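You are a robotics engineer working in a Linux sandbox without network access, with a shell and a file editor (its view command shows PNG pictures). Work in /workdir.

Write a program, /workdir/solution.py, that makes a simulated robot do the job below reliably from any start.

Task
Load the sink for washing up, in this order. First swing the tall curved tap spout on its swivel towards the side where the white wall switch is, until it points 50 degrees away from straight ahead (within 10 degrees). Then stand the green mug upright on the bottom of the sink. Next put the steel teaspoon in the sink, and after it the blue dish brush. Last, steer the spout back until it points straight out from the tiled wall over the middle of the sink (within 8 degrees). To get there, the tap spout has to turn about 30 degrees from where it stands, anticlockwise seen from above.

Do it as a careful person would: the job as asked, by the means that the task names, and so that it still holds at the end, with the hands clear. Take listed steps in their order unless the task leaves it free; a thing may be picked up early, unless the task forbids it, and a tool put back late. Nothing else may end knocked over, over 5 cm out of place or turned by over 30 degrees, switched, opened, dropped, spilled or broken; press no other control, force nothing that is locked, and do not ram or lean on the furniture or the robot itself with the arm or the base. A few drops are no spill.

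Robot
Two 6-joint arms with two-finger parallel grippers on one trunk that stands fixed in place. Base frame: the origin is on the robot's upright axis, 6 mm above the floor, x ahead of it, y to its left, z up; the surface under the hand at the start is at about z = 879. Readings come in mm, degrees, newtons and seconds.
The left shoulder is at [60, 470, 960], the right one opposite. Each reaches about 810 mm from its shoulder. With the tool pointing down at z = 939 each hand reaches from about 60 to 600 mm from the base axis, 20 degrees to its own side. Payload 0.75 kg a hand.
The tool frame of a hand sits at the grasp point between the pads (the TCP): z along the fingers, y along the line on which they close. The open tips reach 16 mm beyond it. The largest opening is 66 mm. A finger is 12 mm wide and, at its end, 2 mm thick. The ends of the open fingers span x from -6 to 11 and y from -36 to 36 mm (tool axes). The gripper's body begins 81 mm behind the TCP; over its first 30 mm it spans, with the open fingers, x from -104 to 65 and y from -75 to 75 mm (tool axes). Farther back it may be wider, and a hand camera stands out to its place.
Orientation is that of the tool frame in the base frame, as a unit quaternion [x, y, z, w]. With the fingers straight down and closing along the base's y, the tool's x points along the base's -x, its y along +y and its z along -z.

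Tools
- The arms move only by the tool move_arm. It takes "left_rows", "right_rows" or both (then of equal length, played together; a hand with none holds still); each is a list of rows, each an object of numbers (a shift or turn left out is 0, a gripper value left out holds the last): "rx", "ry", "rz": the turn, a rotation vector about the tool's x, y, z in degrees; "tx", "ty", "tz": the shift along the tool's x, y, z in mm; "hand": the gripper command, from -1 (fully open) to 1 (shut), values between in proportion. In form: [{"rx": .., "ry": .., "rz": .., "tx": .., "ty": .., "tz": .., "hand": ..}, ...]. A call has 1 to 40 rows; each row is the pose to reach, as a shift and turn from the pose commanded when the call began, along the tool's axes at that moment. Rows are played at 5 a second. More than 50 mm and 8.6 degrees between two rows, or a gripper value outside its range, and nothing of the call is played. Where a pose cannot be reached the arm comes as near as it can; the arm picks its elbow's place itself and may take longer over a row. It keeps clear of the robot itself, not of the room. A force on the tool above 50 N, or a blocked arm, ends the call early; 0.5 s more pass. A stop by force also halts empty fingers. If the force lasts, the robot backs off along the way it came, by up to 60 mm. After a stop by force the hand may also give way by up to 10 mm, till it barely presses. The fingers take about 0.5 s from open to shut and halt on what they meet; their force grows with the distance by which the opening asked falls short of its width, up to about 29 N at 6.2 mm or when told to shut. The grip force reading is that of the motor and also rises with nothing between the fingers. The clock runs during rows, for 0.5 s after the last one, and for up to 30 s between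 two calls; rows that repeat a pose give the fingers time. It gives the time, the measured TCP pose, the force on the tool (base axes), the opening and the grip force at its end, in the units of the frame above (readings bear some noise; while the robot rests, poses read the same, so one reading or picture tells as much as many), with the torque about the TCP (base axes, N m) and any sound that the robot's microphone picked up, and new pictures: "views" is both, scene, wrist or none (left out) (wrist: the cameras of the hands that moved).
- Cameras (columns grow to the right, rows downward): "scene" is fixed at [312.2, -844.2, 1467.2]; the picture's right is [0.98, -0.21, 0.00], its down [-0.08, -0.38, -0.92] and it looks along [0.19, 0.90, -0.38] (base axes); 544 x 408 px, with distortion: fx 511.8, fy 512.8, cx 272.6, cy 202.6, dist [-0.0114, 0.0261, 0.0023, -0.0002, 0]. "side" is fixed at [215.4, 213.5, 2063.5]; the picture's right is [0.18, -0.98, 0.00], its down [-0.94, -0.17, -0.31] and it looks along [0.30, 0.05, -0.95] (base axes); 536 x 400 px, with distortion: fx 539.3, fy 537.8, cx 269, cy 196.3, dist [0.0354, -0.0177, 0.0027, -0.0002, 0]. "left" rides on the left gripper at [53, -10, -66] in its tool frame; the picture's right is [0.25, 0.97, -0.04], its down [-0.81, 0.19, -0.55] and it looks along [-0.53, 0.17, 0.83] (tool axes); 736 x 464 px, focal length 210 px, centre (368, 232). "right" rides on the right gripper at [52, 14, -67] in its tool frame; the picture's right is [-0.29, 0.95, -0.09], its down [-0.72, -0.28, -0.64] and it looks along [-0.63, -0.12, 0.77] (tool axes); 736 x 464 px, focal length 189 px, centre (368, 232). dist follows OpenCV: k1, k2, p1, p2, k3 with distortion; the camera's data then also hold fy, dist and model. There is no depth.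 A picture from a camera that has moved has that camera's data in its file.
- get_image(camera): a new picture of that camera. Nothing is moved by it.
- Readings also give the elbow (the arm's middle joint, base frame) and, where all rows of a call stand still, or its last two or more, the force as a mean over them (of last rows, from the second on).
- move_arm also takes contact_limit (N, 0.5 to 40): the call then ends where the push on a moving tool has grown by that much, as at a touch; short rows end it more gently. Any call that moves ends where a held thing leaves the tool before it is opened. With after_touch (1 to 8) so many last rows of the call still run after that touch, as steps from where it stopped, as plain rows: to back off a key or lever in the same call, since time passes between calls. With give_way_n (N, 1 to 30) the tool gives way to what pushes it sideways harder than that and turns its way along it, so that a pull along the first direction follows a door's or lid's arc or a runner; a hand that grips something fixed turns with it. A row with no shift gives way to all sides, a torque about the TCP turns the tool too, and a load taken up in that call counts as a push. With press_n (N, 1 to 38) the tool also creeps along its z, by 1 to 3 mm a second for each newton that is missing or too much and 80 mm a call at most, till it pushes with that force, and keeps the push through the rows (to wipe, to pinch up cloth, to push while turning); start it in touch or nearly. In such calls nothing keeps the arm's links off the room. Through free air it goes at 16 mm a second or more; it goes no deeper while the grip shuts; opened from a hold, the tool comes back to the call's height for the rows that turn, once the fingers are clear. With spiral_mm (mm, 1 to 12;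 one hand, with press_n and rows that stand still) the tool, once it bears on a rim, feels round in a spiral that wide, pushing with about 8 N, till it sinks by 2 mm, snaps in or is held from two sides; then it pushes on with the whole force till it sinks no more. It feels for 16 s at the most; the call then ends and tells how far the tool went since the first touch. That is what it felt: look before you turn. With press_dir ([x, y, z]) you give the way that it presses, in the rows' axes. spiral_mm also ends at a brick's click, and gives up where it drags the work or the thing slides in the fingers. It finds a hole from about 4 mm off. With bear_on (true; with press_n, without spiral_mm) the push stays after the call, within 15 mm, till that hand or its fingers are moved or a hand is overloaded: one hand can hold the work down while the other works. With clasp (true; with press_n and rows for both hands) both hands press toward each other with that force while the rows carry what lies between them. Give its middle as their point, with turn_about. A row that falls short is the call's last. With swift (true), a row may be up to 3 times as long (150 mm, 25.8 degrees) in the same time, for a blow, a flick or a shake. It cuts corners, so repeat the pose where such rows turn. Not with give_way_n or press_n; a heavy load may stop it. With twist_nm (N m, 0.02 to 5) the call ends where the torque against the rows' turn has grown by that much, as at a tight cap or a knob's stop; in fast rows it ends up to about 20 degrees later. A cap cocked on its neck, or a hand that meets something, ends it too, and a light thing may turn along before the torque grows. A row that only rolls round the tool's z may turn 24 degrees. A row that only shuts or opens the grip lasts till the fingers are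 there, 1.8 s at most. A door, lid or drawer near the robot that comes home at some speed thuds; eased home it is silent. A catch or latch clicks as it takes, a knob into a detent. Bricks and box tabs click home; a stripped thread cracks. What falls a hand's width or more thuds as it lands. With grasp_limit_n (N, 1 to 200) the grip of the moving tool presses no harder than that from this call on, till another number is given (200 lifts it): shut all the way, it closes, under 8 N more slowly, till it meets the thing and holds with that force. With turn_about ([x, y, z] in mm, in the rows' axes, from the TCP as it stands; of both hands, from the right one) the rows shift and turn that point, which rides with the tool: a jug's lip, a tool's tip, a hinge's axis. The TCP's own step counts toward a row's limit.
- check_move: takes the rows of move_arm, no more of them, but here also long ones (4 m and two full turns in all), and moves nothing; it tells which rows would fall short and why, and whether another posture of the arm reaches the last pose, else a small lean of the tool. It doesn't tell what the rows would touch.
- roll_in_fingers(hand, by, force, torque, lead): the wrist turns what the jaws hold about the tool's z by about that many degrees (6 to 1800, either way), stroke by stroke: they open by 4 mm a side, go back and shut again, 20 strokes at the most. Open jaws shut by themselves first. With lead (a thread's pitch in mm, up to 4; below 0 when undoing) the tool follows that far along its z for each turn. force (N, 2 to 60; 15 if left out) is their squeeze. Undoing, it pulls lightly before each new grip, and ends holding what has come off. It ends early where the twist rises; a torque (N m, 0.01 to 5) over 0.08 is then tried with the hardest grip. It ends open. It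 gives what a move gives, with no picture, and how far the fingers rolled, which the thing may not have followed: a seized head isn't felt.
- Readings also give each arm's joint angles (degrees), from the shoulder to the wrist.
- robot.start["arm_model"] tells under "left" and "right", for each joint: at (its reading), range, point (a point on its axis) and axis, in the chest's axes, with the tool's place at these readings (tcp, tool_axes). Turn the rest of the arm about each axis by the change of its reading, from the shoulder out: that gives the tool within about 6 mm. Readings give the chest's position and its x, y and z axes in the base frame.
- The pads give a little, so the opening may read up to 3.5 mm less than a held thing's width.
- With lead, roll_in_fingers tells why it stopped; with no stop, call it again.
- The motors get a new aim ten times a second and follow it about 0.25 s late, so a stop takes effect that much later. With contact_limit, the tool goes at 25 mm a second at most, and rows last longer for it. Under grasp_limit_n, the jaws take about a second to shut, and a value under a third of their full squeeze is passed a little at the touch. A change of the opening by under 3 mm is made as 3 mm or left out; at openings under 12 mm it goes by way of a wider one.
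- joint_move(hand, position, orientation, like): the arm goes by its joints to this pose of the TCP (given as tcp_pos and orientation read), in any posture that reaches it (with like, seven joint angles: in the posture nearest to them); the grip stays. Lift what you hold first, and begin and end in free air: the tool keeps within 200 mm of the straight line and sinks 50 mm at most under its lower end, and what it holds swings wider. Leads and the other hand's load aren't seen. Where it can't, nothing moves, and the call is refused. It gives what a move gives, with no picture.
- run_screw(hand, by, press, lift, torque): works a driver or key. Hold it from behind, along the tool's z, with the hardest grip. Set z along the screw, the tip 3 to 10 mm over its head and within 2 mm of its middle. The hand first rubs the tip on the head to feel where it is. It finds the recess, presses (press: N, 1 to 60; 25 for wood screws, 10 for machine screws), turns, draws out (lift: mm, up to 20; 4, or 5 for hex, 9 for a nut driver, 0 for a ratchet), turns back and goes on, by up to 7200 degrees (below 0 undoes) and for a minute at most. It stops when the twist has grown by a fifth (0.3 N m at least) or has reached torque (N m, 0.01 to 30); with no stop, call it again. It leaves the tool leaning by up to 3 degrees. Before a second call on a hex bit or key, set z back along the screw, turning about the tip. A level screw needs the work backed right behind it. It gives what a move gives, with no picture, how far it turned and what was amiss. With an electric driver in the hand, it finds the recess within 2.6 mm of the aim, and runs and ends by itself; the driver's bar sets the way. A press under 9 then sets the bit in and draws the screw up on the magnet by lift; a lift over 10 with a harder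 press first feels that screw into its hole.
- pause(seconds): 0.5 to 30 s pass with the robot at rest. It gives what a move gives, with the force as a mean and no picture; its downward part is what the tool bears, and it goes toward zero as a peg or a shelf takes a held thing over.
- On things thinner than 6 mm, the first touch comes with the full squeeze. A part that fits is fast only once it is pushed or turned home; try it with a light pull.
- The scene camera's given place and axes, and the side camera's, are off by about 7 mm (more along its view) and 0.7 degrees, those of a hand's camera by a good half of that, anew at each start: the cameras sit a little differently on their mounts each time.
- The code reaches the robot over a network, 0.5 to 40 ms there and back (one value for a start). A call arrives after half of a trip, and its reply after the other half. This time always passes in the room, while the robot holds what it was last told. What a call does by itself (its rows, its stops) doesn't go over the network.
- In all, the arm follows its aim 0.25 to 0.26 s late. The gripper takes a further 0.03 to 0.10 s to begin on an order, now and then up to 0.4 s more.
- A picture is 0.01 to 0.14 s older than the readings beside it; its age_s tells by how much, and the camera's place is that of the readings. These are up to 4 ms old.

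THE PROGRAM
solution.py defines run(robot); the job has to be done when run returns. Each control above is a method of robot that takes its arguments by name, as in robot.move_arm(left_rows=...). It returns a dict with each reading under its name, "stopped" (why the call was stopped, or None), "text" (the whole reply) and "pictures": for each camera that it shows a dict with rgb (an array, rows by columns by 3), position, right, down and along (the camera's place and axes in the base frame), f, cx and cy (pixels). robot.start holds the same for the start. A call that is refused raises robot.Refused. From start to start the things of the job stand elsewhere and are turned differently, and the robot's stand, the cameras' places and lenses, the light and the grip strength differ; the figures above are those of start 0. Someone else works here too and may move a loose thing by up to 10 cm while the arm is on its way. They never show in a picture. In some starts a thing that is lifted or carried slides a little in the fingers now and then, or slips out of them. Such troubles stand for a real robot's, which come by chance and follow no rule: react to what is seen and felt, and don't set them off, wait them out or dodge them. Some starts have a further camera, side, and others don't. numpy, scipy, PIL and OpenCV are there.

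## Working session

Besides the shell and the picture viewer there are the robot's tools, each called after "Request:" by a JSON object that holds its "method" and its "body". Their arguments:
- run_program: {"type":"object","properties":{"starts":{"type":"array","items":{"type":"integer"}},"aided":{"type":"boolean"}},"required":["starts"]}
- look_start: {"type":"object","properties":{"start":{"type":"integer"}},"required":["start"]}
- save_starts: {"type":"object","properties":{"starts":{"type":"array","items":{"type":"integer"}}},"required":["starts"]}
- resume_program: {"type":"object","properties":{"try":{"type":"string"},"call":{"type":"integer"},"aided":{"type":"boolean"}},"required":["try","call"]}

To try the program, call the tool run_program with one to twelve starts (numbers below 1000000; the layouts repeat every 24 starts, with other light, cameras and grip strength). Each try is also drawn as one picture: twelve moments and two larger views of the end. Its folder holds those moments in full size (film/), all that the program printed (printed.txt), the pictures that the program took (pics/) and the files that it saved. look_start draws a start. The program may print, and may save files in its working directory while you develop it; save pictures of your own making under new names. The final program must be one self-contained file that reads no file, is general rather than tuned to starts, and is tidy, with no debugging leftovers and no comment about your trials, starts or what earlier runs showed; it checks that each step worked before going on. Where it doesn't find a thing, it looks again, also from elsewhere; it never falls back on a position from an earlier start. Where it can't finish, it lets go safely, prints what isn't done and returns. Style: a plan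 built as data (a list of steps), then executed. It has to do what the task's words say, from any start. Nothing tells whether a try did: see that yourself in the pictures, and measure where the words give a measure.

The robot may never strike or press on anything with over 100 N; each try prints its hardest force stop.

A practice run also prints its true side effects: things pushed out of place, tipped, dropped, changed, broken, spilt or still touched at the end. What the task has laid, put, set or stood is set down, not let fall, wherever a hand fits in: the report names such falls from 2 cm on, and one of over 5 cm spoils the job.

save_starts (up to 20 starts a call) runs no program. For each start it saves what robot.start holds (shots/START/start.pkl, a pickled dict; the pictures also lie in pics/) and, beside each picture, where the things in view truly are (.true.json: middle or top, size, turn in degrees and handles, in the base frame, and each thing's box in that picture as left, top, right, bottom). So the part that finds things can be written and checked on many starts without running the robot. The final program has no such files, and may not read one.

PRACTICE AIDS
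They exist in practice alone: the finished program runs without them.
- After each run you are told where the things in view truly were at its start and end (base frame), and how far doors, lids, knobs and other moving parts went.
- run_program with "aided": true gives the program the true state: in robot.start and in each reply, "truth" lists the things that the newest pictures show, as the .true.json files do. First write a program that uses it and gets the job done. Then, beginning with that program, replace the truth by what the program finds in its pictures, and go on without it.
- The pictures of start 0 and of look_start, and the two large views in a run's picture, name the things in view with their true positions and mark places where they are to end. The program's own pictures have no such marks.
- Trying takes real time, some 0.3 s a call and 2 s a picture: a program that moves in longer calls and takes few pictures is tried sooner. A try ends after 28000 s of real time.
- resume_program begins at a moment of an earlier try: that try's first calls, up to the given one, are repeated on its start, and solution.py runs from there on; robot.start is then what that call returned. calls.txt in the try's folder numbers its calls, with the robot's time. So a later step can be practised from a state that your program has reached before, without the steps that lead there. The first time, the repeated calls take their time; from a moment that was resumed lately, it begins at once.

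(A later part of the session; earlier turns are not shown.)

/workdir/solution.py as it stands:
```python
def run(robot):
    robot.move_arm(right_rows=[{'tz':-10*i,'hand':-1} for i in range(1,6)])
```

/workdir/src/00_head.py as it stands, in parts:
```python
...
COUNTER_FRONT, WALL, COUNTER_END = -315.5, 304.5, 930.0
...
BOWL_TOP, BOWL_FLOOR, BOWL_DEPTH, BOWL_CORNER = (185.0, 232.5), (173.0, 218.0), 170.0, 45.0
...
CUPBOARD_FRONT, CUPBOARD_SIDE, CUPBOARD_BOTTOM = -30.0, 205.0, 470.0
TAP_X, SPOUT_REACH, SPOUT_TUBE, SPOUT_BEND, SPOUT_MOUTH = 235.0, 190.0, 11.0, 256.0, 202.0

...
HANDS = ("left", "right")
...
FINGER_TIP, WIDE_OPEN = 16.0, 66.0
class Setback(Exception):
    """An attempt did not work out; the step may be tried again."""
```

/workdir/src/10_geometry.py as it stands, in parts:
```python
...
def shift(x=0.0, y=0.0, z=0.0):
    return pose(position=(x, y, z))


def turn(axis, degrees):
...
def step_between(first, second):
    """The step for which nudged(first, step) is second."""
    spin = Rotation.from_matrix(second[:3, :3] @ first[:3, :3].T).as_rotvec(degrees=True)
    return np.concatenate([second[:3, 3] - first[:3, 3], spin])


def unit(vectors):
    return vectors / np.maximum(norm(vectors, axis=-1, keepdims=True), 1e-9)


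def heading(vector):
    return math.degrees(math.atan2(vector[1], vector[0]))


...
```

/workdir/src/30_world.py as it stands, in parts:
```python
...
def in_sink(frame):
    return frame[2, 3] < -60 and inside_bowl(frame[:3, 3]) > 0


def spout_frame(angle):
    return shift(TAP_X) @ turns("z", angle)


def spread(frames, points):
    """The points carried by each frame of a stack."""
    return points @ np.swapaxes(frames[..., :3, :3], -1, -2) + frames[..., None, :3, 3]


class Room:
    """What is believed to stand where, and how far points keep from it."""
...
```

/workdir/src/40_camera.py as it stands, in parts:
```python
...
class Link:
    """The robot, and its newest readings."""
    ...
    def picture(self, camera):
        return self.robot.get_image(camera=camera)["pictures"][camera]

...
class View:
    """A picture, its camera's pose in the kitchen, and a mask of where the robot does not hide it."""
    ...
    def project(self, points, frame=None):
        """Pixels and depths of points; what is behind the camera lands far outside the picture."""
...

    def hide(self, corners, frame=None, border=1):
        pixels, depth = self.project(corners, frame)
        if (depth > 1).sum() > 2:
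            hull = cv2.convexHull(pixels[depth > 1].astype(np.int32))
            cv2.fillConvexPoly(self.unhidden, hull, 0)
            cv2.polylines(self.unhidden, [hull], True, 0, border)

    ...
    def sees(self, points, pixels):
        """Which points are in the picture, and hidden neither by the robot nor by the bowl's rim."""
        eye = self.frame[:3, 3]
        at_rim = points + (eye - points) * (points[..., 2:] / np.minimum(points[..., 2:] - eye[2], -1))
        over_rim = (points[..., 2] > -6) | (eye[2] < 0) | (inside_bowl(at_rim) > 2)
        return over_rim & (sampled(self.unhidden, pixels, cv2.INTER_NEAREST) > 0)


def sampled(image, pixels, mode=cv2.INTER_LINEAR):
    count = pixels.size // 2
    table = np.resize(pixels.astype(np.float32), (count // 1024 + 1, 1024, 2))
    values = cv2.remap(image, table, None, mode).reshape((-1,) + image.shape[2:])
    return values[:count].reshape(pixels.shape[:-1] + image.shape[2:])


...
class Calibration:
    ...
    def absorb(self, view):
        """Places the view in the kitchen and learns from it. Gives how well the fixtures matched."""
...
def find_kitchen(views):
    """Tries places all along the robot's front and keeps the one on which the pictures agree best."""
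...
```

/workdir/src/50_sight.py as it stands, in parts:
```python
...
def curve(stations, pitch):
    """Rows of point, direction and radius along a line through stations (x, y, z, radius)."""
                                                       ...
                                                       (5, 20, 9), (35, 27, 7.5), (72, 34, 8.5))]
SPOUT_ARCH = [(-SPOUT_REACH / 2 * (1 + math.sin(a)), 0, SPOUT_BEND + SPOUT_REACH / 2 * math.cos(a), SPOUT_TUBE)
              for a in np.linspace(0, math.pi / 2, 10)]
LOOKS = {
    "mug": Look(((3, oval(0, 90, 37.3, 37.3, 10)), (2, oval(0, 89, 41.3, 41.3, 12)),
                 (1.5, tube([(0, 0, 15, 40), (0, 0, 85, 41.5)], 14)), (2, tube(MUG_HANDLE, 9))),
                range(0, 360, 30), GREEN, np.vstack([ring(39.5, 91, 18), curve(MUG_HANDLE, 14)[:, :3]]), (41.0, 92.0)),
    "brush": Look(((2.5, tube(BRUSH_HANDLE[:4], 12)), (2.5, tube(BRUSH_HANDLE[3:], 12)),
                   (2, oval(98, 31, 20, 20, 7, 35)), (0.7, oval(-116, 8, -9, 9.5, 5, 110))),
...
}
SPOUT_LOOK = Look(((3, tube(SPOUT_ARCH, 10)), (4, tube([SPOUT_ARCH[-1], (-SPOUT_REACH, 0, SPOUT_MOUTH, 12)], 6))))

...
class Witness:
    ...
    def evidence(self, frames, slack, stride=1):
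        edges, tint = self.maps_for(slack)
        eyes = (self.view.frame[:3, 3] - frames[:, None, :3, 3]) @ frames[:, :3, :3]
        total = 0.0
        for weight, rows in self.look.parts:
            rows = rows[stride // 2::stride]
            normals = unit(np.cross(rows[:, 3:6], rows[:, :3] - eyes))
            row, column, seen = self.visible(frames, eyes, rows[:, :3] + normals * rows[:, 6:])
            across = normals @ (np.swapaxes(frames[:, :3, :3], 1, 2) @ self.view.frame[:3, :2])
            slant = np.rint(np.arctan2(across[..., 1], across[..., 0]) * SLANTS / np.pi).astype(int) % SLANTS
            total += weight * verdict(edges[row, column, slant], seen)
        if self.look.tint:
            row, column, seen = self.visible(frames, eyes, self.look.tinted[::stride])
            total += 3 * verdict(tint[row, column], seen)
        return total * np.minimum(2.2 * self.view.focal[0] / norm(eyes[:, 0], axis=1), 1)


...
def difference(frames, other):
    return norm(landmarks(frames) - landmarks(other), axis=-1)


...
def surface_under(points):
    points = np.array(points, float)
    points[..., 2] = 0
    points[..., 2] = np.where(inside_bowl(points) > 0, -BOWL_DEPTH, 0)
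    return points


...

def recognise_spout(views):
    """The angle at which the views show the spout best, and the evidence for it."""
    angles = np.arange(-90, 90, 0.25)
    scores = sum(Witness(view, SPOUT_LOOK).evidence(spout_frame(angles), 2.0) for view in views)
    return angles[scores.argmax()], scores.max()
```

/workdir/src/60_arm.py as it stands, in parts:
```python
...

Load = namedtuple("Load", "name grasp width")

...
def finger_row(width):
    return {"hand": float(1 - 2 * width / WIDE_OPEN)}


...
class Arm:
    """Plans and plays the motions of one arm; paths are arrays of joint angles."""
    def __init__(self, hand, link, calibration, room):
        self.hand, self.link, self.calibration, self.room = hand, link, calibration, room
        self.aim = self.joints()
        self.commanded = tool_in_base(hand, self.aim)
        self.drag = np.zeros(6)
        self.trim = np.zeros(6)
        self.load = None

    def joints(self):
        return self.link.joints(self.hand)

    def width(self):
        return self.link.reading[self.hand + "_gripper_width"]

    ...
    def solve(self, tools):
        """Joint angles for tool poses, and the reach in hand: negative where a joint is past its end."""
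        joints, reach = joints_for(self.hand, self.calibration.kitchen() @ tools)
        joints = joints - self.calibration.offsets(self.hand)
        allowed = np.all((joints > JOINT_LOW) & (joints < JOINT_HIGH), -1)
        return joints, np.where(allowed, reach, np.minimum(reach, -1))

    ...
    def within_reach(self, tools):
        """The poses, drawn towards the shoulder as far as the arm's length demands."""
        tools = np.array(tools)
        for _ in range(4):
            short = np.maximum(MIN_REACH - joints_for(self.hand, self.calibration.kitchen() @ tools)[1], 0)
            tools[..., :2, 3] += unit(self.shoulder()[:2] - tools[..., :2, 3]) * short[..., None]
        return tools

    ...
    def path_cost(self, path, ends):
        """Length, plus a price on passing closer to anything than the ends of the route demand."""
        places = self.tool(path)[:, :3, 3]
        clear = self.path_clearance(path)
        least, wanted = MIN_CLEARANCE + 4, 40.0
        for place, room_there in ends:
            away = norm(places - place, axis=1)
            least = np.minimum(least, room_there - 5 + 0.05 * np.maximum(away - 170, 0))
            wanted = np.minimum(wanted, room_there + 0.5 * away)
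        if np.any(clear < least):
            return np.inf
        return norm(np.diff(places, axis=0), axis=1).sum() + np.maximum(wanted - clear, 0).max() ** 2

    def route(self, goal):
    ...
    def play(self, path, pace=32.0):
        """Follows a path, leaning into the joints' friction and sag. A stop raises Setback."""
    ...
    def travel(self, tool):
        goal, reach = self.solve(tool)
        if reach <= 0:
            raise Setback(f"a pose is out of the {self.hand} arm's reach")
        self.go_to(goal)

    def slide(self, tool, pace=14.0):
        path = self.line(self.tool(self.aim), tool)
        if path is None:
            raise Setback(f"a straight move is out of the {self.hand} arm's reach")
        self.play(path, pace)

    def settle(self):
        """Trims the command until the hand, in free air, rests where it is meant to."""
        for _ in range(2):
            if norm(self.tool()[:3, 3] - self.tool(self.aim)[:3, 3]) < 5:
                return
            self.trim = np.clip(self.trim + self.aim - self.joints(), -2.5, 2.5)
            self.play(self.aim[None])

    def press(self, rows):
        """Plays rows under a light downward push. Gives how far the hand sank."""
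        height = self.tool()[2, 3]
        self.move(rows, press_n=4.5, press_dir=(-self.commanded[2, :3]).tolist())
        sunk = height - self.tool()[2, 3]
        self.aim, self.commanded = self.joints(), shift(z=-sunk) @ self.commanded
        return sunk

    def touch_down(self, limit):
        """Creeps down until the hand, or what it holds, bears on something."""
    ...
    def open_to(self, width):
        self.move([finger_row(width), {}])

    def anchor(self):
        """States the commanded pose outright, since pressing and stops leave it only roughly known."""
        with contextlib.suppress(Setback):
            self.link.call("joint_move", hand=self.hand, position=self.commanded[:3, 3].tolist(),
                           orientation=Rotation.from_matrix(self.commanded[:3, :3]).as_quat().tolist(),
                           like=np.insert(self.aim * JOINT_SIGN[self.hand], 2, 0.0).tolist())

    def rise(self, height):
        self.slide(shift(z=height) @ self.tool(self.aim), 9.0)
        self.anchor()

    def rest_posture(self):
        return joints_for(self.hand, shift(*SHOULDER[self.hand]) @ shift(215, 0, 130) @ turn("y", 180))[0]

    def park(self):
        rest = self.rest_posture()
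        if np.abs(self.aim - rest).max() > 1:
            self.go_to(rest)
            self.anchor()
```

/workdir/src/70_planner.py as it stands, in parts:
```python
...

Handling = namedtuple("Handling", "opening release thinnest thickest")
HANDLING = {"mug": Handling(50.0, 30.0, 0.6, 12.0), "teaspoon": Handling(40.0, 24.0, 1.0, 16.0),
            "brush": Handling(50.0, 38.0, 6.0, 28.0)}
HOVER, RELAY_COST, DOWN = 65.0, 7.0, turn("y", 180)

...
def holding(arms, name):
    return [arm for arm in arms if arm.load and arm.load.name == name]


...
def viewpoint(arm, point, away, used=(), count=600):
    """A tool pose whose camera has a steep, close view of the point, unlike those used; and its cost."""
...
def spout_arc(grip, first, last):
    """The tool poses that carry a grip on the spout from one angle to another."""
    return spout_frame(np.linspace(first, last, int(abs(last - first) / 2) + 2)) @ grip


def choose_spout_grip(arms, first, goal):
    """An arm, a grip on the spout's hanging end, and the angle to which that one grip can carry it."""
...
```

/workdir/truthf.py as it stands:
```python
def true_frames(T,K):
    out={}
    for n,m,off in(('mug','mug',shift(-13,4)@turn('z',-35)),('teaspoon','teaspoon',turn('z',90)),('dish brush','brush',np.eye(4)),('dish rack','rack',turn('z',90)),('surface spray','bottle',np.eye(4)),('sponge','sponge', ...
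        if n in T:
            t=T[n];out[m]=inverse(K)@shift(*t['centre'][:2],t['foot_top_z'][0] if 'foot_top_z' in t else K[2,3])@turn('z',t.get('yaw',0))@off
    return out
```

```bash
cd /workdir && python3 - <<'E'
p='/workdir/src/50_sight.py';s=open(p).read()
a=s.index('SPOUT_ARCH =');b=s.index('LOOKS = {')
s=s[:a]+'''SPOUT_SPINE = curve([(-SPOUT_REACH / 2 * (1 + math.sin(a)), 0, SPOUT_BEND + SPOUT_REACH / 2 * math.cos(a), 0)
                     for a in np.radians(range(20, 91, 10))] + [(-SPOUT_REACH, 0, SPOUT_MOUTH, 0)], 7)
'''+s[b:]
a=s.index('SPOUT_LOOK =');b=s.index('\n',a)
s=s[:a]+s[b+1:]
a=s.index('def recognise_spout')
s=s[:a]+'''def recognise_spout(view):
    """The angle at which the spout's busy reflections stand out best against their surroundings; and how well."""
    grey, angles = view.colour.mean(2), np.arange(-90, 90, 0.25)
    steepness = np.hypot(cv2.Scharr(grey, -1, 1, 0, scale=1 / 32), cv2.Scharr(grey, -1, 0, 1, scale=1 / 32))
    busy, frames = cv2.GaussianBlur(np.tanh(steepness / 0.12), (0, 0), 1.0), spout_frame(angles)
    across = unit(np.cross(SPOUT_SPINE[:, 3:6], SPOUT_SPINE[:, :3] - view.eye_in(frames)))
    points = np.array([spread(frames, SPOUT_SPINE[:, :3] + offset * across) for offset in (-7, 0, 7, -20, -15, 15, 20)])
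    pixels = view.project(points)[0]
    values = sampled(busy, pixels)
    scores = ((values[:3].mean(0) - values[3:].mean(0)) * view.sees(points, pixels).all(0)).mean(1)
    return angles[scores.argmax()], scores.max()


'''
s=s.replace('''eyes = (self.view.frame[:3, 3] - frames[:, None, :3, 3]) @ frames[:, :3, :3]
        total = 0.0''','''eyes, total = self.view.eye_in(frames), 0.0''')
open(p,'w').write(s)
p='/workdir/src/40_camera.py';s=open(p).read()
s=s.replace('''    def hide(self''','''    def eye_in(self, frames):
        return (self.frame[:3, 3] - frames[:, None, :3, 3]) @ frames[:, :3, :3]

    def hide(self''')
open(p,'w').write(s)
p='/workdir/src/00_head.py';s=open(p).read()
s=s.replace('TAP_X, SPOUT_REACH, SPOUT_TUBE, SPOUT_BEND, SPOUT_MOUTH = 235.0, 190.0, 11.0, 256.0, 202.0','TAP_X, SPOUT_REACH, SPOUT_BEND, SPOUT_MOUTH = 235.0, 190.0, 256.0, 202.0')
open(p,'w').write(s)

p='/workdir/src/60_arm.py';s=open(p).read()
s=s.replace('''        return norm(np.diff(places, axis=0), axis=1).sum() + np.maximum(wanted - clear, 0).max() ** 2
''','''        over_floor = (places[1:, 0] < COUNTER_FRONT + 30) & (self.load is not None)
        return norm(np.diff(places, axis=0), axis=1) @ (1 + 3 * over_floor) + np.maximum(wanted - clear, 0).max() ** 2
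''').replace('"""Length, plus a price on passing closer to anything than the ends of the route demand."""','"""Length, plus prices on carrying over the floor and on passing closer than the route\'s ends demand."""')
s=s.replace('Load = namedtuple("Load", "name grasp width")','Load = namedtuple("Load", "name grasp source")')
s=s.replace('''        self.load = None

''','''        self.load = None
        self.way_back = None

''')
s=s.replace('''    def rest_posture''','''    def let_go(self):
        """Opens the fingers, and leaves by the way back (an opening and a shift) where one is noted."""
        way_back, self.way_back, self.load = self.way_back, None, None
        if way_back:
            opening, offset = way_back
            self.open_to(opening)
            self.slide(shift(*offset) @ self.tool(self.aim), 10.0)
            self.anchor()
        if self.width() < WIDE_OPEN - 3:
            self.open_to(WIDE_OPEN)

    def rest_posture''')
open(p,'w').write(s)
E
cat > src/80_job.py <<'E'
# ---------------------------------------------------------------- looking for things

SPOUT_SPOT = np.array([TAP_X - 150, 0, 220])
SURVEY_SPOTS = np.array([(-130, -400, 0), (-20, -620, 0), (-170, 400, 0), (30, 420, 0), (20, 660, 0)], float)
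SEARCH_SPOTS = np.vstack([SURVEY_SPOTS, [(20, 110, -BOWL_DEPTH), (20, -110, -BOWL_DEPTH), (-250, 130, 0), (-250, -130, 0)]])
HINT, PROOF, SPOUT_PROOF = 1.2, 4.0, 0.24


class Lookout:
    """Points the hands' cameras at things, and keeps the room up to date with what they show."""

    def __init__(self, link, calibration, room, arms):
        self.link, self.calibration, self.room, self.arms = link, calibration, room, arms

    def snap(self, camera):
        view = View(camera, self.link.picture(camera), self.link)
        self.calibration.absorb(view)
        return view

    def look_at(self, spot, away, used):
        """A view of the spot from a pose unlike those in the list used, which it joins."""
        options = [(*viewpoint(arm, spot, away, used), arm) for arm in self.arms]
        tool, cost, arm = min(options, key=lambda option: option[1])
        if not np.isfinite(cost):
            raise Setback("a place could not be looked at")
        make_way(self.arms, arm)
        arm.travel(tool)
        used.append(tool)
        return self.snap(arm.hand)

    def survey(self):
        """Notes where the spout, the things to load and the things in their way are."""
        views, spots, used = [], [], []
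        for spot in SURVEY_SPOTS:
            with contextlib.suppress(Setback):
                views.append(self.look_at(spot, 380, used))
                spots.append(spot)
        self.find_spout()
        for name in LOOKS:
            frame, evidence = recognise(self.room, name, views, spots, 240)
            if evidence > 2 * HINT:
                self.room.frames[name] = frame
        del self.room.frames["unexplored"]

    def find_spout(self, arm=None):
        """The spout's angle, first as the arm sees it from where it is."""
        used = []
        for attempt in range(4):
            view = self.snap(arm.hand) if arm and not attempt else self.look_at(SPOUT_SPOT, 260, used)
            angle, evidence = recognise_spout(view)
            if evidence > SPOUT_PROOF:
                self.room.frames["spout"] = spout_frame(angle)
                return angle
        raise Setback("the spout was not found")

    def find(self, name):
        """Looks where the thing was last known, then further and further afield, until several views agree."""
        spots = SEARCH_SPOTS
        if name in self.room.frames:
            last = surface_under(self.room.frames[name][:3, 3])
            spots = [last, *spots[np.argsort(norm(spots - last, axis=1))]]
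        used = []
        for spot in spots:
            views, aims = [], [spot]
            while len(views) < 3:
                views.append(self.look_at(aims[-1], 280, used))
                frame, evidence = recognise(self.room, name, views, aims, 200)
                if evidence > PROOF and len(views) > 1:
                    self.room.frames[name] = frame
                    return frame
                if evidence < HINT * len(views):
                    break
                aims.append(frame[:3, 3])
        self.room.frames.pop(name, None)
        raise Setback(f"the {name} was not found")

    def glance(self, name, arm):
        """Corrects the thing's place by what the arm sees from where it is. Gives the size of the correction."""
        known = self.room.frames[name]
        frame, evidence = recognise(self.room, name, [self.snap(arm.hand)], [known[:3, 3]], 120)
        if evidence < HINT:
            return np.inf
        self.room.frames[name] = frame
        return difference(frame, known)


def make_way(arms, working):
    for arm in arms:
        if arm is not working:
            arm.park()


# ---------------------------------------------------------------- the job

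class Job:
    """The actions that the plan's steps call for. Each one raises Setback unless it has seen its result."""

    def __init__(self, robot):
        link, self.room = Link(robot), Room()
        self.cameras = list(robot.start["pictures"])
        calibration = find_kitchen([View(camera, robot.start["pictures"][camera], link) for camera in self.cameras])
        self.arms = [Arm(hand, link, calibration, self.room) for hand in HANDS]
        self.lookout = Lookout(link, calibration, self.room, self.arms)

    def look_around(self):
        make_way(self.arms, None)
        for camera in sorted(set(self.cameras) - set(HANDS)):
            self.lookout.snap(camera)
        self.lookout.survey()

    def swing(self, goal):
        for _ in range(5):
            angle = heading(self.room.frames["spout"][:3, 0])
            if abs(angle - goal) < 3.5:
                return
            arm, grip, last = choose_spout_grip(self.arms, angle, goal)
            make_way(self.arms, arm)
            for _ in range(2):
                arm.travel(spout_frame(angle) @ grip @ shift(z=-HOVER))
                arm.settle()
                angle, expected = self.lookout.find_spout(arm), angle
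                if abs(angle - expected) < 3:
                    break
            tool = spout_frame(angle) @ grip
            arm.way_back = (WIDE_OPEN, -HOVER * tool[:3, 2])
            arm.slide(tool)
            arm.open_to(0)
            if not 14 < arm.width() < 28:
                raise Setback("the fingers missed the spout")
            arc = spout_arc(grip, angle, last)
            arm.play(arm.solve(arc)[0], 8.0)
            arm.way_back = (WIDE_OPEN, -HOVER * arc[-1, :3, 2])
            self.room.frames["spout"] = spout_frame(last)
            arm.let_go()
            self.lookout.find_spout(arm)
        raise Setback("the spout did not follow")

    def load(self, name, *later_names):
        for _ in range(4):
            if not holding(self.arms, name):
                self.lookout.find(name)
            transfer = choose_transfer(self.arms, self.room, name, later_names)
            if not transfer.arm.load:
                self.pick_up(name, transfer)
            self.set_down(transfer.arm, transfer.target)
            if in_sink(transfer.target):
                if self.lookout.glance(name, transfer.arm) < 40 or in_sink(self.lookout.find(name)):
                    return
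        raise Setback(f"the {name} has not reached the sink")

    def pick_up(self, name, transfer):
        arm, handling, frames = transfer.arm, HANDLING[name], self.room.frames
        make_way(self.arms, arm)
        arm.travel(arm.within_reach(frames[name] @ transfer.take @ shift(z=-HOVER)))
        for height in (*handling.halts, None):
            arm.settle()
            if self.lookout.glance(name, arm) > 14:
                raise Setback(f"the {name} is not where it was")
            if height is not None:
                arm.way_back = (handling.opening, (0, 0, HOVER - height))
                arm.open_to(handling.opening)
                arm.slide(shift(z=height) @ frames[name] @ transfer.take, 10.0)
        if name == "teaspoon":
            arm.touch_down(45)
            arm.press([row for width in (26, 16, 0) for row in (finger_row(width), {}, {})])
        else:
            arm.slide(frames[name] @ transfer.take, 10.0)
            arm.open_to(0)
        if not handling.thinnest < arm.width() < handling.thickest:
            raise Setback(f"the fingers did not get a proper hold of the {name}")
        arm.load, arm.way_back = Load(name, transfer.grasp, frames.pop(name)), None
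        arm.rise(28)

    def set_down(self, arm, target):
        name, grasp, _ = arm.load
        self.check_grip(arm)
        arm.travel(shift(z=26) @ target @ grasp)
        arm.settle()
        self.check_grip(arm)
        arm.touch_down(60)
        self.room.frames[name] = target
        arm.way_back = (HANDLING[name].release, (0, 0, 60))
        arm.let_go()

    def check_grip(self, arm):
        if arm.load and arm.width() < HANDLING[arm.load.name].thinnest:
            name, arm.load = arm.load.name, None
            self.room.frames[name] = shift(*surface_under(arm.tool()[:3, 3]))
            raise Setback(f"the {name} slipped out of the fingers")

    def free_hands(self):
        """Brings each hand that holds nothing clear of what it was at."""
        for arm in self.arms:
            with contextlib.suppress(Setback):
                self.check_grip(arm)
            if not arm.load:
                arm.let_go()

    def carry_out(self, step):
        for _ in range(7):
            try:
                self.free_hands()
                step.action(self, *step.arguments)
                return True
            except Setback as setback:
                print(f"Setback while trying to {step.wording}: {setback}")
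        return False

    def withdraw(self):
        """Sets down whatever is still held, and takes the hands clear."""
        for arm in self.arms:
            if arm.load:
                with contextlib.suppress(Setback):
                    self.set_down(arm, arm.load.source)
            with contextlib.suppress(Setback):
                if arm.load:
                    arm.touch_down(400)
                    arm.way_back = (HANDLING[arm.load.name].release, (0, 0, 60))
                arm.let_go()
                arm.park()


Step = namedtuple("Step", "wording action arguments")
PLAN = [
    Step("look over the sink and the counter", Job.look_around, ()),
    Step("swing the spout 50 degrees towards the wall switch", Job.swing, (50.0,)),
    Step("stand the mug in the sink", Job.load, ("mug", "teaspoon", "brush")),
    Step("put the teaspoon in the sink", Job.load, ("teaspoon", "brush")),
    Step("put the dish brush in the sink", Job.load, ("brush",)),
    Step("swing the spout back over the middle of the sink", Job.swing, (0.0,)),
]


def run(robot):
    job = Job(robot)
    undone = list(itertools.dropwhile(job.carry_out, PLAN))
    job.withdraw()
    print("Not done: " + "; ".join(step.wording for step in undone) if undone else "All steps are done.")
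E
python3 - <<'E'
p='/workdir/src/70_planner.py';s=open(p).read()
a=s.index('Handling = ');b=s.index('HOVER, RELAY')
s=s[:a]+'''# The openings to take and to release a thing with, the widths that a proper hold reads between, and
# the heights over the grasp at which the hand halts on its way down to look once more.
Handling = namedtuple("Handling", "opening release thinnest thickest halts")
HANDLING = {"mug": Handling(50.0, 30.0, 0.6, 12.0, (38,)), "teaspoon": Handling(40.0, 24.0, 1.0, 16.0, (16,)),
            "brush": Handling(50.0, 38.0, 6.0, 28.0, (32,))}
'''+s[b:]
open(p,'w').write(s)
E
cat > src/90_dev.py <<'E'


exec(open('/workdir/truthf.py').read())
np.set_printoptions(precision=1,suppress=True,linewidth=200)
import time as _time, pickle as _pickle
LOG=open('dbg.txt','w'); D={'T':{}, 'calls':[]}
def _truth():
    rec=D['rec'];T=D['T']
    if not rec.truth: return {}
    T.update({t['name']:t for t in rec.truth if not(t['name']=='mug' and t['centre'][2]>1350)})
    if 'tap spout' not in T or 'sink bowl inside' not in T: return {}
    s=np.array(T['sink bowl inside']['top']);p=np.array(T['tap spout']['pivot'])
    F=true_frames(T,shift(*(s+[0,0,170]))@turn('z',heading(p-s)));F['spout']=spout_frame(T['tap spout']['now']);return F
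def say(*a):
    rec=D['rec'];t=[r['t'] for n,k,r in rec.log if 't' in r][-1]
    print(f"{len(rec.log)-1} t{t:.0f}",*a,file=LOG,flush=True)
def _fmt(F): return f"({F[0,3]:.0f},{F[1,3]:.0f},{F[2,3]:.0f}|{heading(F[:3,0]):.0f})"
_recognise=recognise
def recognise(room,name,views,spots,radius,*a):
    t0=_time.time();before=dict(room.frames);frame,ev=_recognise(room,name,views,spots,radius,*a);F=_truth()
    D['calls'].append(dict(name=name,views=[(v.index,v.frame) for v in views],spots=list(spots),radius=radius,frames=before,F=F,T=dict(D['T']),out=(frame,ev)))
    say('see',name,[f"{v.camera[0]}{v.index}:{norm(v.frame[:3,3]-frame[:3,3]):.0f}" for v in views],_fmt(frame),f'ev {ev:.1f}','err',step_between(F[name],frame)[[0,1,2,5]] if name in F else '?',f'{_time.time()-t0:.1f}s')
    return frame,ev
_recognise_spout=recognise_spout
def recognise_spout(view):
    a,e=_recognise_spout(view);F=_truth();say('see spout',f'{a:.1f} ev {e:.2f} true',D['T'].get('tap spout',{}).get('now'));return a,e
_snap=Lookout.snap
def snap(self,camera):
    v=_snap(self,camera);v.index=len(D['rec'].log)-1;return v
Lookout.snap=snap
_choose=choose_transfer
def choose_transfer(arms,room,name,later):
    t0=_time.time();t=_choose(arms,room,name,later);tool=t.target@t.grasp
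    say('plan',name,t.arm.hand,_fmt(t.target),f'lean {math.degrees(math.acos(-tool[2,2])):.0f} cost {t.cost:.1f} {_time.time()-t0:.1f}s');return t
def _wrap(cls,m):
    f=getattr(cls,m)
    def g(self,*a,**k):
        r=f(self,*a,**k);say(m,self.hand,*[x for x in a if np.isscalar(x)],'tcp',self.tool()[:3,3],'err',step_between(self.tool(self.aim),self.tool())[:3],'w',self.width());return r
    setattr(cls,m,g)
for _m in('open_to','touch_down','rise'):_wrap(Arm,_m)
_run = run
class _Rec:
    def __init__(s, robot):
        s.r, s.start, s.Refused, s.log = robot, robot.start, robot.Refused, [('start', {}, robot.start)]
        s.truth = robot.start.get('truth')
    def __getattr__(s, n):
        def f(**k):
            r = getattr(s.r, n)(**k); s.log.append((n, k, r)); s.truth = r.get('truth') or s.truth; _truth()
            for line in r['text'].split('\n'):
                if n!='get_image' and not line.startswith(('t:','left','right','chest')): print('   >>', len(s.log)-1, line[:160]); say('>>',line[:200])
            return r
        return f
def run(robot):
    rec = D['rec'] = _Rec(robot); _truth()
    try: _run(rec)
    finally: _pickle.dump(rec.log, open('log.pkl', 'wb')); _pickle.dump(D['calls'], open('calls.pkl', 'wb'))
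E
mv src/99_log.py old/; cat > build.sh <<'E'
#!/bin/bash
if [ "$1" = final ]; then cat src/[0-8]*.py > solution.py; else cat src/*.py > solution.py; fi
python3 -c "import ast;ast.parse(open('solution.py').read())" && wc -l solution.py
E
chmod +x build.sh; ./build.sh
```

```text
1479 solution.py
```

Request:
{"method": "run_program", "body": {"starts": [48,49], "aided": true}}

```text
start 48: the program ran to its end; ended at 289 s after 123 calls; force stops 0; side effects: none; picture: runs/012_start48/film.png
truly, at the start (base frame, mm): tap spout middle [732.0, 227.0, 1151.0], turned to 20.0 degrees (shut 0.0, open 60.0); mug middle [397.0, 636.0, 925.0], turned 106.0 degrees; sink bowl inside top [570.0, 254.0, 709.0], turned -90.0 degrees; teaspoon middle [601.0, 611.0, 883.0], turned -33.0 degrees; dish brush middle [472.0, -98.0, 899.0], turned -148.0 degrees; dish rack middle [562.0, -470.0, 942.0], turned -90.0 degrees
truly, at the end (base frame, mm): tap spout middle [727.0, 253.0, 1151.0], turned to 0.5 degrees (shut 0.0, open 60.0); mug middle [639.0, 406.0, 755.0], turned 65.0 degrees; sink bowl inside top [570.0, 254.0, 709.0], turned -90.0 degrees; teaspoon middle [500.0, 285.0, 713.0], turned -62.0 degrees; dish brush middle [604.0, 148.0, 722.0], turned -144.0 degrees; dishwasher program dial middle [267.0, -448.0, 760.0], turned to 0.0 degrees (shut 0.0, open 240.0); dish rack middle [562.0, -470.0, 942.0], turned -90.0 degrees; sponge middle [334.0, 780.0, 895.0]
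truly, parts that move: tap spout turns from 0 (shut) to 60 (open) degrees: 20 at the start, 0.5 to 48.3 on the way, 0.5 at the end; surface spray trigger turns from 0 (shut) to 20 (open) degrees: -0 at the start, -0 to -0 on the way, -0 at the end; tap lever turns from 0 (shut) to 40 (open) degrees: 0 at the start, 0 to 0 on the way, 0 at the end; dishwasher program dial turns from 0 (shut) to 240 (open) degrees: 0 at the start, 0 to 0 on the way, 0 at the end
Setback while trying to put the dish brush in the sink: the brush is not where it was
All steps are done.

start 49: the program ran to its end; ended at 391 s after 178 calls; force stops 0; side effects: none; picture: runs/012_start49/film.png
truly, at the start (base frame, mm): tap spout middle [760.0, -218.0, 1158.0], turned to 20.0 degrees (shut 0.0, open 60.0); mug middle [395.0, 227.0, 931.0], turned 68.0 degrees; sink bowl inside top [603.0, -172.0, 715.0], turned -97.0 degrees; teaspoon middle [518.0, 221.0, 889.0], turned 3.0 degrees; dish brush middle [387.0, -504.0, 905.0], turned -12.0 degrees; sponge middle [459.0, 372.0, 902.0]
truly, at the end (base frame, mm): tap spout middle [759.0, -191.0, 1158.0], turned to 0.1 degrees (shut 0.0, open 60.0); mug middle [665.0, -279.0, 761.0], turned 53.0 degrees; sink bowl inside top [603.0, -172.0, 715.0], turned -97.0 degrees; teaspoon middle [511.0, -266.0, 719.0], turned -51.0 degrees; dish brush middle [573.0, -99.0, 735.0], turned 51.0 degrees; sponge middle [459.0, 372.0, 902.0]
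truly, parts that move: tap spout turns from 0 (shut) to 60 (open) degrees: 20 at the start, 0.1 to 49.5 on the way, 0.1 at the end; surface spray trigger turns from 0 (shut) to 20 (open) degrees: -0 at the start, -0 to -0 on the way, -0 at the end; tap lever turns from 0 (shut) to 40 (open) degrees: 0 at the start, 0 to 0 on the way, 0 at the end; second sink counter drawer slides from 0 (shut) to 475 (open) mm: 0 at the start, 0 to 0 on the way, 0 at the end; right sink counter sink cupboard door turns from 0 (shut) to 94 (open) degrees: 0 at the start, 0 to 0 on the way, 0 at the end; left sink counter sink cupboard door turns from 0 (shut) to 94 (open) degrees: 0 at the start, 0 to 0 on the way, 0 at the end
All steps are done.
```

```bash
cd /workdir; cat runs/012_start48/dbg.txt; grep "see\|plan" runs/012_start49/dbg.txt
```

```text
21 t51 see spout 20.2 ev 0.58 true 20.0
21 t51 see mug ['r8:889', 'r10:1198', 'l14:342', 'l16:258', 'l19:404'] (-172,367,0|74) ev 6.4 err [ 2.3 -0.5  0.   2.8] 3.7s
21 t51 see brush ['r8:362', 'r10:521', 'l14:876', 'l16:603', 'l19:1052'] (-97,-349,0|-148) ev 8.3 err [-0.4  3.5  0.  -0.2] 4.0s
21 t51 see rack ['r8:469', 'r10:293', 'l14:1244', 'l16:974', 'l19:1426'] (-8,-724,0|-1) ev 3.0 err [-2.8 -0.4  0.  -1.4] 3.6s
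21 t51 see sponge ['r8:1032', 'r10:1353', 'l14:326', 'l16:375', 'l19:311'] (-236,522,0|90) ev 4.5 err [ 2.5 -3.3  0.  89.8] 1.9s
21 t51 see bottle ['r8:505', 'r10:272', 'l14:1311', 'l16:1044', 'l19:1497'] (-33,-801,0|-2) ev 0.4 err [ -154.  -1578.1     0.     65.1] 1.5s
21 t51 see teaspoon ['r8:919', 'r10:1201', 'l14:448', 'l16:335', 'l19:469'] (31,358,0|57) ev 6.2 err [ 1.9  1.1  0.  -0.4] 3.0s
23 t73 see spout 21.0 ev 0.54 true 20.0
25 t76 open_to left 0 tcp [ 63.1 -74.8 236.4] err [ 0.6 -1.   1.2] w 18.4
27 t82 open_to left 66.0 tcp [ 118.8 -148.8  238.3] err [-1.1 -0.7  3. ] w 65.9
30 t84 see spout 48.8 ev 0.58 true 48.3
32 t90 see mug ['l32:243'] (-176,368,0|71) ev 5.4 err [-0.7  0.4  0.   0. ] 0.6s
34 t96 see mug ['l32:243', 'l34:342'] (-176,368,0|71) ev 8.5 err [-0.7  0.4  0.   0. ] 1.3s
34 t96 plan mug left (55,142,-170|29) lean 0 cost 0.0 2.6s
36 t103 see mug ['l36:226'] (-175,369,0|66) ev 3.8 err [ 0.2  0.9  0.  -5.1] 0.5s
37 t105 open_to left 50.0 tcp [-162.9  328.9  141.7] err [-0.  -2.1 -1.8] w 50.0
39 t106 see mug ['l39:199'] (-173,368,0|66) ev 3.6 err [ 1.4  0.7  0.  -5.1] 0.5s
41 t110 open_to left 0 tcp [-164.3  329.6   76.8] err [ 0.4 -0.7 -1.2] w 5.0
43 t112 rise left 28 tcp [-165.2  329.3  103.1] err [-0.5 -1.  -2.9] w 5.0
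47 t123 touch_down left 60 tcp [ 42.6 106.9 -93. ] err [0. 0. 0.] w 4.7
48 t124 open_to left 30.0 tcp [ 42.6 106.6 -93. ] err [-0.1 -0.3  0. ] w 29.5
51 t129 open_to left 66.0 tcp [ 43.5 108.4 -32.2] err [0.9 1.5 0.8] w 65.9
52 t129 see mug ['l52:221'] (60,142,-170|33) ev 3.1 err [ 0.6 -0.4  0.   2.6] 0.6s
54 t132 see teaspoon ['l54:252'] (30,358,0|57) ev 4.8 err [ 0.7  1.1  0.  -0.4] 0.6s
56 t140 see teaspoon ['l54:252', 'l56:389'] (31,358,0|57) ev 8.3 err [1.1 0.7 0.  0.1] 1.2s
56 t140 plan teaspoon left (-70,34,-170|28) lean 6 cost 0.9 1.6s
58 t147 see teaspoon ['l58:162'] (29,359,0|57) ev 5.3 err [-0.2  1.6  0.  -0.4] 0.4s
59 t148 open_to left 40.0 tcp [ 29.5 352.1  81.6] err [0.  0.5 0.5] w 39.6
61 t150 see teaspoon ['l61:115'] (29,357,0|57) ev 5.8 err [-0.7 -0.2  0.  -0.4] 0.5s
64 t156 touch_down left 45 tcp [ 31.1 359.1  14.1] err [0. 0. 0.] w 39.2
67 t161 rise left 28 tcp [ 33.4 359.8  42.9] err [0.6 2.7 1.8] w 6.8
71 t171 touch_down left 60 tcp [ -68.    31.4 -156.1] err [0. 0. 0.] w 6.8
72 t172 open_to left 24.0 tcp [ -67.5   32.2 -156. ] err [0.5 0.8 0.1] w 23.0
75 t177 open_to left 66.0 tcp [-71.1  30.  -95.3] err [-3.1 -1.3  0.7] w 65.9
76 t177 see teaspoon ['l76:154'] (-71,31,-170|29) ev 3.7 err [-0.8  0.3  0.   0.4] 0.4s
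80 t187 see brush ['r80:247'] (-97,-350,0|-148) ev 5.7 err [-0.4  2.3  0.  -0.2] 0.7s
84 t199 see brush ['r80:247', 'l84:268'] (-97,-350,0|-148) ev 9.3 err [-0.9  2.   0.  -0.2] 1.5s
84 t199 plan brush right (-266,-310,0|-89) lean 1 cost 0.2 1.1s
88 t214 see brush ['r88:155'] (-133,-356,0|-148) ev 3.4 err [22.   3.9  1.   0.8] 0.5s
90 t218 see brush ['r90:233'] (-158,-360,0|-149) ev 5.3 err [-3.6  1.   2.   0.3] 0.7s
92 t226 see brush ['r90:233', 'r92:337'] (-157,-359,0|-149) ev 10.3 err [-2.9  2.   2.   0.3] 1.4s
92 t226 plan brush left (23,-91,-170|-144) lean 26 cost 5.7 0.8s
96 t238 see brush ['l96:163'] (-158,-361,0|-147) ev 4.2 err [-3.5 -0.3  2.   1.9] 0.5s
97 t240 open_to left 50.0 tcp [-161.8 -321.    80.9] err [-0.2 -0.3  2.4] w 50.0
99 t242 see brush ['l99:130'] (-155,-359,0|-148) ev 4.4 err [-0.3  2.   2.   1.3] 0.5s
101 t245 open_to left 0 tcp [-140.9 -341.1   21.2] err [0.7 1.  1.3] w 11.2
103 t248 rise left 28 tcp [-141.  -341.2   47.7] err [ 0.6  0.8 -0.2] w 11.2
107 t258 touch_down left 60 tcp [  40.3  -74.  -154.4] err [0. 0. 0.] w 10.8
108 t259 open_to left 38.0 tcp [  43.9  -78.7 -149. ] err [ 3.6 -4.7  5.4] w 36.7
111 t263 open_to left 66.0 tcp [ 38.9 -69.9 -97.4] err [-1.4  4.1 -3. ] w 65.9
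112 t263 see brush ['l112:150'] (36,-97,-170|-151) ev 2.4 err [ 1.5  8.5 30.  -7. ] 0.5s
114 t269 see spout 48.2 ev 0.54 true 48.3
116 t272 open_to left 0 tcp [ 113.8 -144.7  237.6] err [-1.7 -0.1  2.3] w 19.4
118 t280 open_to left 66.0 tcp [ 47.7  -7.5 237.8] err [ 0.1 -0.4  2.5] w 65.9
121 t283 see spout 0.8 ev 0.46 true 0.5
23 t51 see spout 19.8 ev 0.60 true 20.0
23 t51 see mug ['r8:781', 'r10:1092', 'l14:360', 'l17:345', 'l19:398'] (-265,360,0|41) ev 3.9 err [-3.9  0.2  0.   0.8] 3.7s
23 t51 see brush ['r8:320', 'r10:440', 'l14:912', 'l17:691', 'l19:1053'] (-175,-357,0|-6) ev 6.0 err [-0.  -1.7  0.  -0.6] 3.9s
23 t51 see rack ['r8:536', 'r10:349', 'l14:1281', 'l17:1040', 'l19:1428'] (-18,-728,0|1) ev 5.0 err [ 0.4 -3.4  0.   1.3] 3.5s
23 t51 see sponge ['r8:932', 'r10:1249', 'l14:337', 'l17:402', 'l19:287'] (-208,521,0|62) ev 6.0 err [ 0.1 -1.5  0.  54.8] 1.9s
23 t51 see bottle ['r8:1253', 'r10:1560', 'l14:603', 'l17:660', 'l19:471'] (173,783,0|-11) ev 1.7 err [ 42.4  11.2   0.  133.9] 1.5s
23 t51 see teaspoon ['r8:779', 'r10:1055', 'l14:537', 'l17:373', 'l19:578'] (117,259,0|-1) ev 1.9 err [ 248.5 -121.1    0.  -101. ] 2.9s
25 t71 see spout 20.5 ev 0.45 true 20.0
32 t82 see spout 50.0 ev 0.46 true 49.5
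36 t92 see mug ['l36:244'] (-265,360,0|40) ev 5.7 err [-3.6  0.6  0.  -0.3] 0.5s
38 t97 see mug ['l36:244', 'l38:386'] (-264,361,0|40) ev 9.0 err [-2.7  0.7  0.   0.3] 1.1s
38 t97 plan mug left (-270,182,0|75) lean 1 cost 1.2 2.0s
40 t103 see mug ['l40:227'] (-265,360,0|41) ev 4.1 err [-3.4  0.   0.   0.8] 0.5s
43 t106 see mug ['l43:203'] (-263,360,0|33) ev 3.1 err [-1.9 -0.3  0.  -7. ] 0.5s
58 t132 see mug ['l58:246'] (-273,180,0|80) ev 5.2 err [-1.2 -1.7  0.   0.6] 0.6s
62 t144 see mug ['l58:246', 'r62:369'] (-273,180,0|80) ev 9.0 err [-1.2 -1.7  0.   0. ] 1.2s
62 t144 plan mug right (62,-113,-170|35) lean 2 cost 0.8 1.8s
64 t151 see mug ['r64:231'] (-271,177,0|87) ev 3.6 err [ 0.6 -3.9  0.   6.8] 0.5s
67 t154 see mug ['r67:200'] (-270,178,0|91) ev 2.9 err [ 1.1 -3.3  0.  10.7] 0.5s
80 t176 see mug ['r80:212'] (64,-112,-170|19) ev 3.2 err [-0.4 -3.6  0.  -6.1] 0.5s
83 t186 see teaspoon ['r83:318'] (-101,-566,0|170) ev 2.2 err [  29.8 -946.4    0.    70. ] 0.5s
85 t192 see teaspoon ['r83:298', 'r85:274'] (-78,-532,0|-3) ev 1.3 err [  53.2 -911.7    0.  -102.7] 1.1s
87 t196 see teaspoon ['r87:332'] (-22,-469,0|178) ev 1.4 err [ 109.1 -848.9    0.    77.9] 0.5s
90 t205 see teaspoon ['r87:326', 'r90:278'] (73,-551,0|3) ev 0.7 err [ 204.7 -931.     0.   -97. ] 1.0s
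94 t218 see teaspoon ['l94:276'] (-133,381,0|99) ev 4.9 err [-2.1  0.7  0.  -0.9] 0.6s
99 t232 see teaspoon ['l94:276', 'r99:324'] (-132,381,0|99) ev 5.6 err [-1.   0.8  0.  -0.9] 1.1s
99 t232 plan teaspoon left (-275,144,0|83) lean 1 cost 0.4 1.5s
104 t250 see teaspoon ['l104:166'] (-134,381,0|99) ev 5.4 err [-3.1  1.1  0.  -0.9] 0.4s
107 t254 see teaspoon ['l107:121'] (-134,380,0|99) ev 4.7 err [-3.1 -0.1  0.  -0.9] 0.4s
122 t279 see teaspoon ['l122:254'] (-274,143,0|84) ev 4.9 err [ 0.  -1.1  0.  -0. ] 0.4s
126 t291 see teaspoon ['l122:254', 'r126:306'] (-274,143,0|84) ev 7.7 err [ 0.  -1.1  0.  -0. ] 0.9s
126 t291 plan teaspoon right (-77,-104,-170|46) lean 0 cost 1.2 1.2s
128 t296 see teaspoon ['r128:159'] (-274,143,0|83) ev 4.4 err [ 0.2 -1.6  0.  -0.6] 0.4s
131 t299 see teaspoon ['r131:111'] (-274,143,0|83) ev 4.1 err [ 0.1 -1.   0.  -0.6] 0.4s
145 t324 see teaspoon ['r145:157'] (-80,-107,-170|47) ev 4.0 err [ 0.3 -2.3  0.   0.8] 0.4s
147 t331 see brush ['r147:237'] (-172,-360,0|-4) ev 5.5 err [ 2.4 -4.7  0.   0.6] 0.6s
149 t336 see brush ['r147:237', 'r149:377'] (-173,-359,0|-4) ev 10.3 err [ 1.9 -4.1  0.   0.6] 1.3s
149 t336 plan brush right (-36,67,-170|58) lean 13 cost 0.4 0.5s
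151 t341 see brush ['r151:167'] (-170,-360,0|-5) ev 4.5 err [ 4.6 -4.5  0.   0.1] 0.5s
154 t344 see brush ['r154:132'] (-167,-361,0|-4) ev 3.7 err [ 7.4 -5.3  0.   0.6] 0.5s
167 t367 see brush ['r167:148'] (-38,67,-170|58) ev 4.0 err [ 0.1 -2.4  0.   0.4] 0.5s
169 t373 see spout 49.2 ev 0.55 true 49.5
176 t386 see spout -0.8 ev 0.50 true 0.1
```

View /workdir/runs/012_start48/film.png

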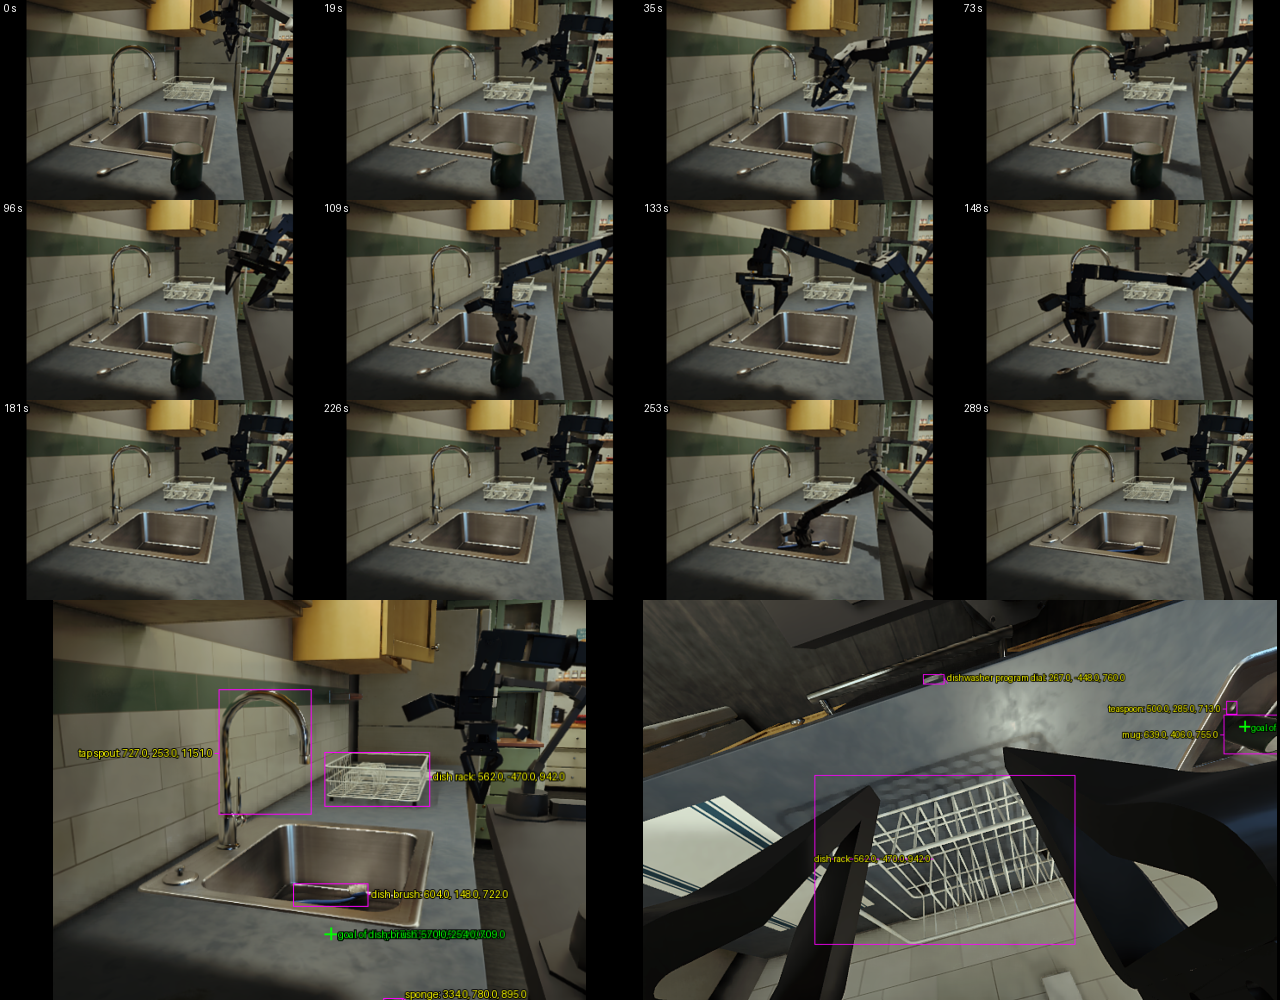

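```bash
cd /workdir && python3 - <<'E'
p='/workdir/src/80_job.py';s=open(p).read()
s=s.replace('''        del self.room.frames["unexplored"]
''','''        self.room.frames.pop("unexplored", None)
        for name in HANDLING:
            if name not in self.room.frames:
                with contextlib.suppress(Setback):
                    self.find(name)
''')
a=s.index('    def glance');b=s.index('def make_way')
s=s[:a]+'''    def still_there(self, name, arm, leeway):
        """Whether the arm, from where it is, sees the thing within leeway of its known place; corrects that place."""
        known = self.room.frames[name]
        frame, evidence = recognise(self.room, name, [self.snap(arm.hand)], [known[:3, 3]], 120)
        step = step_between(known, frame)
        if evidence < HINT:
            return False
        near = norm(step[:3]) < leeway and abs(step[5]) < 1.5 * leeway
        self.room.frames[name] = shift(*step[:3]) @ known if near else frame
        return near


'''+s[b:]
s=s.replace('self.lookout.glance(name, transfer.arm) < 40','self.lookout.still_there(name, transfer.arm, 30)')
s=s.replace('''        for height in (*handling.halts, None):
            arm.settle()
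            if self.lookout.glance(name, arm) > 14:
                raise Setback(f"the {name} is not where it was")
            if height is not None:
                arm.way_back = (handling.opening, (0, 0, HOVER - height))
                arm.open_to(handling.opening)
                arm.slide(shift(z=height) @ frames[name] @ transfer.take, 10.0)
''','''        self.check_place(name, arm)
        arm.open_to(handling.opening)
        for height in handling.halts:
            arm.way_back = (handling.opening, (0, 0, HOVER - height))
            arm.slide(shift(z=height) @ frames[name] @ transfer.take, 10.0)
            self.check_place(name, arm)
''').replace('''            arm.slide(frames[name] @ transfer.take, 10.0)
            arm.open_to(0)
''','''            arm.open_to(0)
''').replace('''    def check_grip''','''    def check_place(self, name, arm):
        arm.settle()
        if not self.lookout.still_there(name, arm, 12):
            raise Setback(f"the {name} is not where it was")

    def check_grip''')
open(p,'w').write(s)
p='/workdir/src/70_planner.py';s=open(p).read()
s=s.replace('(38,)','(38, 0)').replace('(32,)','(32, 0)')
open(p,'w').write(s)
E
./build.sh final
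```

```text
1431 solution.py
```

Request:
{"method": "run_program", "body": {"starts": [50]}}

```text
start 50: the program ran to its end; ended at 324 s after 145 calls; force stops 0; side effects: none; picture: runs/013_start50/film.png
truly, at the start (base frame, mm): tap spout middle [698.0, 28.0, 1152.0], turned to 20.0 degrees (shut 0.0, open 60.0); mug middle [354.0, 398.0, 926.0], turned 85.0 degrees; sink bowl inside top [536.0, 53.0, 710.0], turned -89.0 degrees; teaspoon middle [538.0, 441.0, 883.0], turned -156.0 degrees; dish brush middle [410.0, -333.0, 899.0], turned -24.0 degrees; sponge middle [324.0, 545.0, 896.0]; dish rack middle [506.0, -671.0, 942.0], turned -89.0 degrees
truly, at the end (base frame, mm): tap spout middle [693.0, 55.0, 1152.0], turned to -0.0 degrees (shut 0.0, open 60.0); mug middle [444.0, 147.0, 756.0], turned -25.0 degrees; sink bowl inside top [536.0, 53.0, 710.0], turned -89.0 degrees; teaspoon middle [599.0, 156.0, 713.0], turned -106.0 degrees; dish brush middle [538.0, -56.0, 729.0], turned -26.0 degrees; sponge middle [324.0, 545.0, 896.0]; dish rack middle [506.0, -671.0, 942.0], turned -89.0 degrees
truly, parts that move: tap spout turns from 0 (shut) to 60 (open) degrees: 20 at the start, -0 to 48.5 on the way, -0 at the end; surface spray trigger turns from 0 (shut) to 20 (open) degrees: -0 at the start, -0 to -0 on the way, -0 at the end; tap lever turns from 0 (shut) to 40 (open) degrees: 0 at the start, 0 to 0 on the way, 0 at the end
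Setback while trying to put the teaspoon in the sink: the teaspoon is not where it was
All steps are done.
```

```bash
cd /workdir && cp solution.py old/solution_v1.py && ./build.sh
```

```text
1487 solution.py
```

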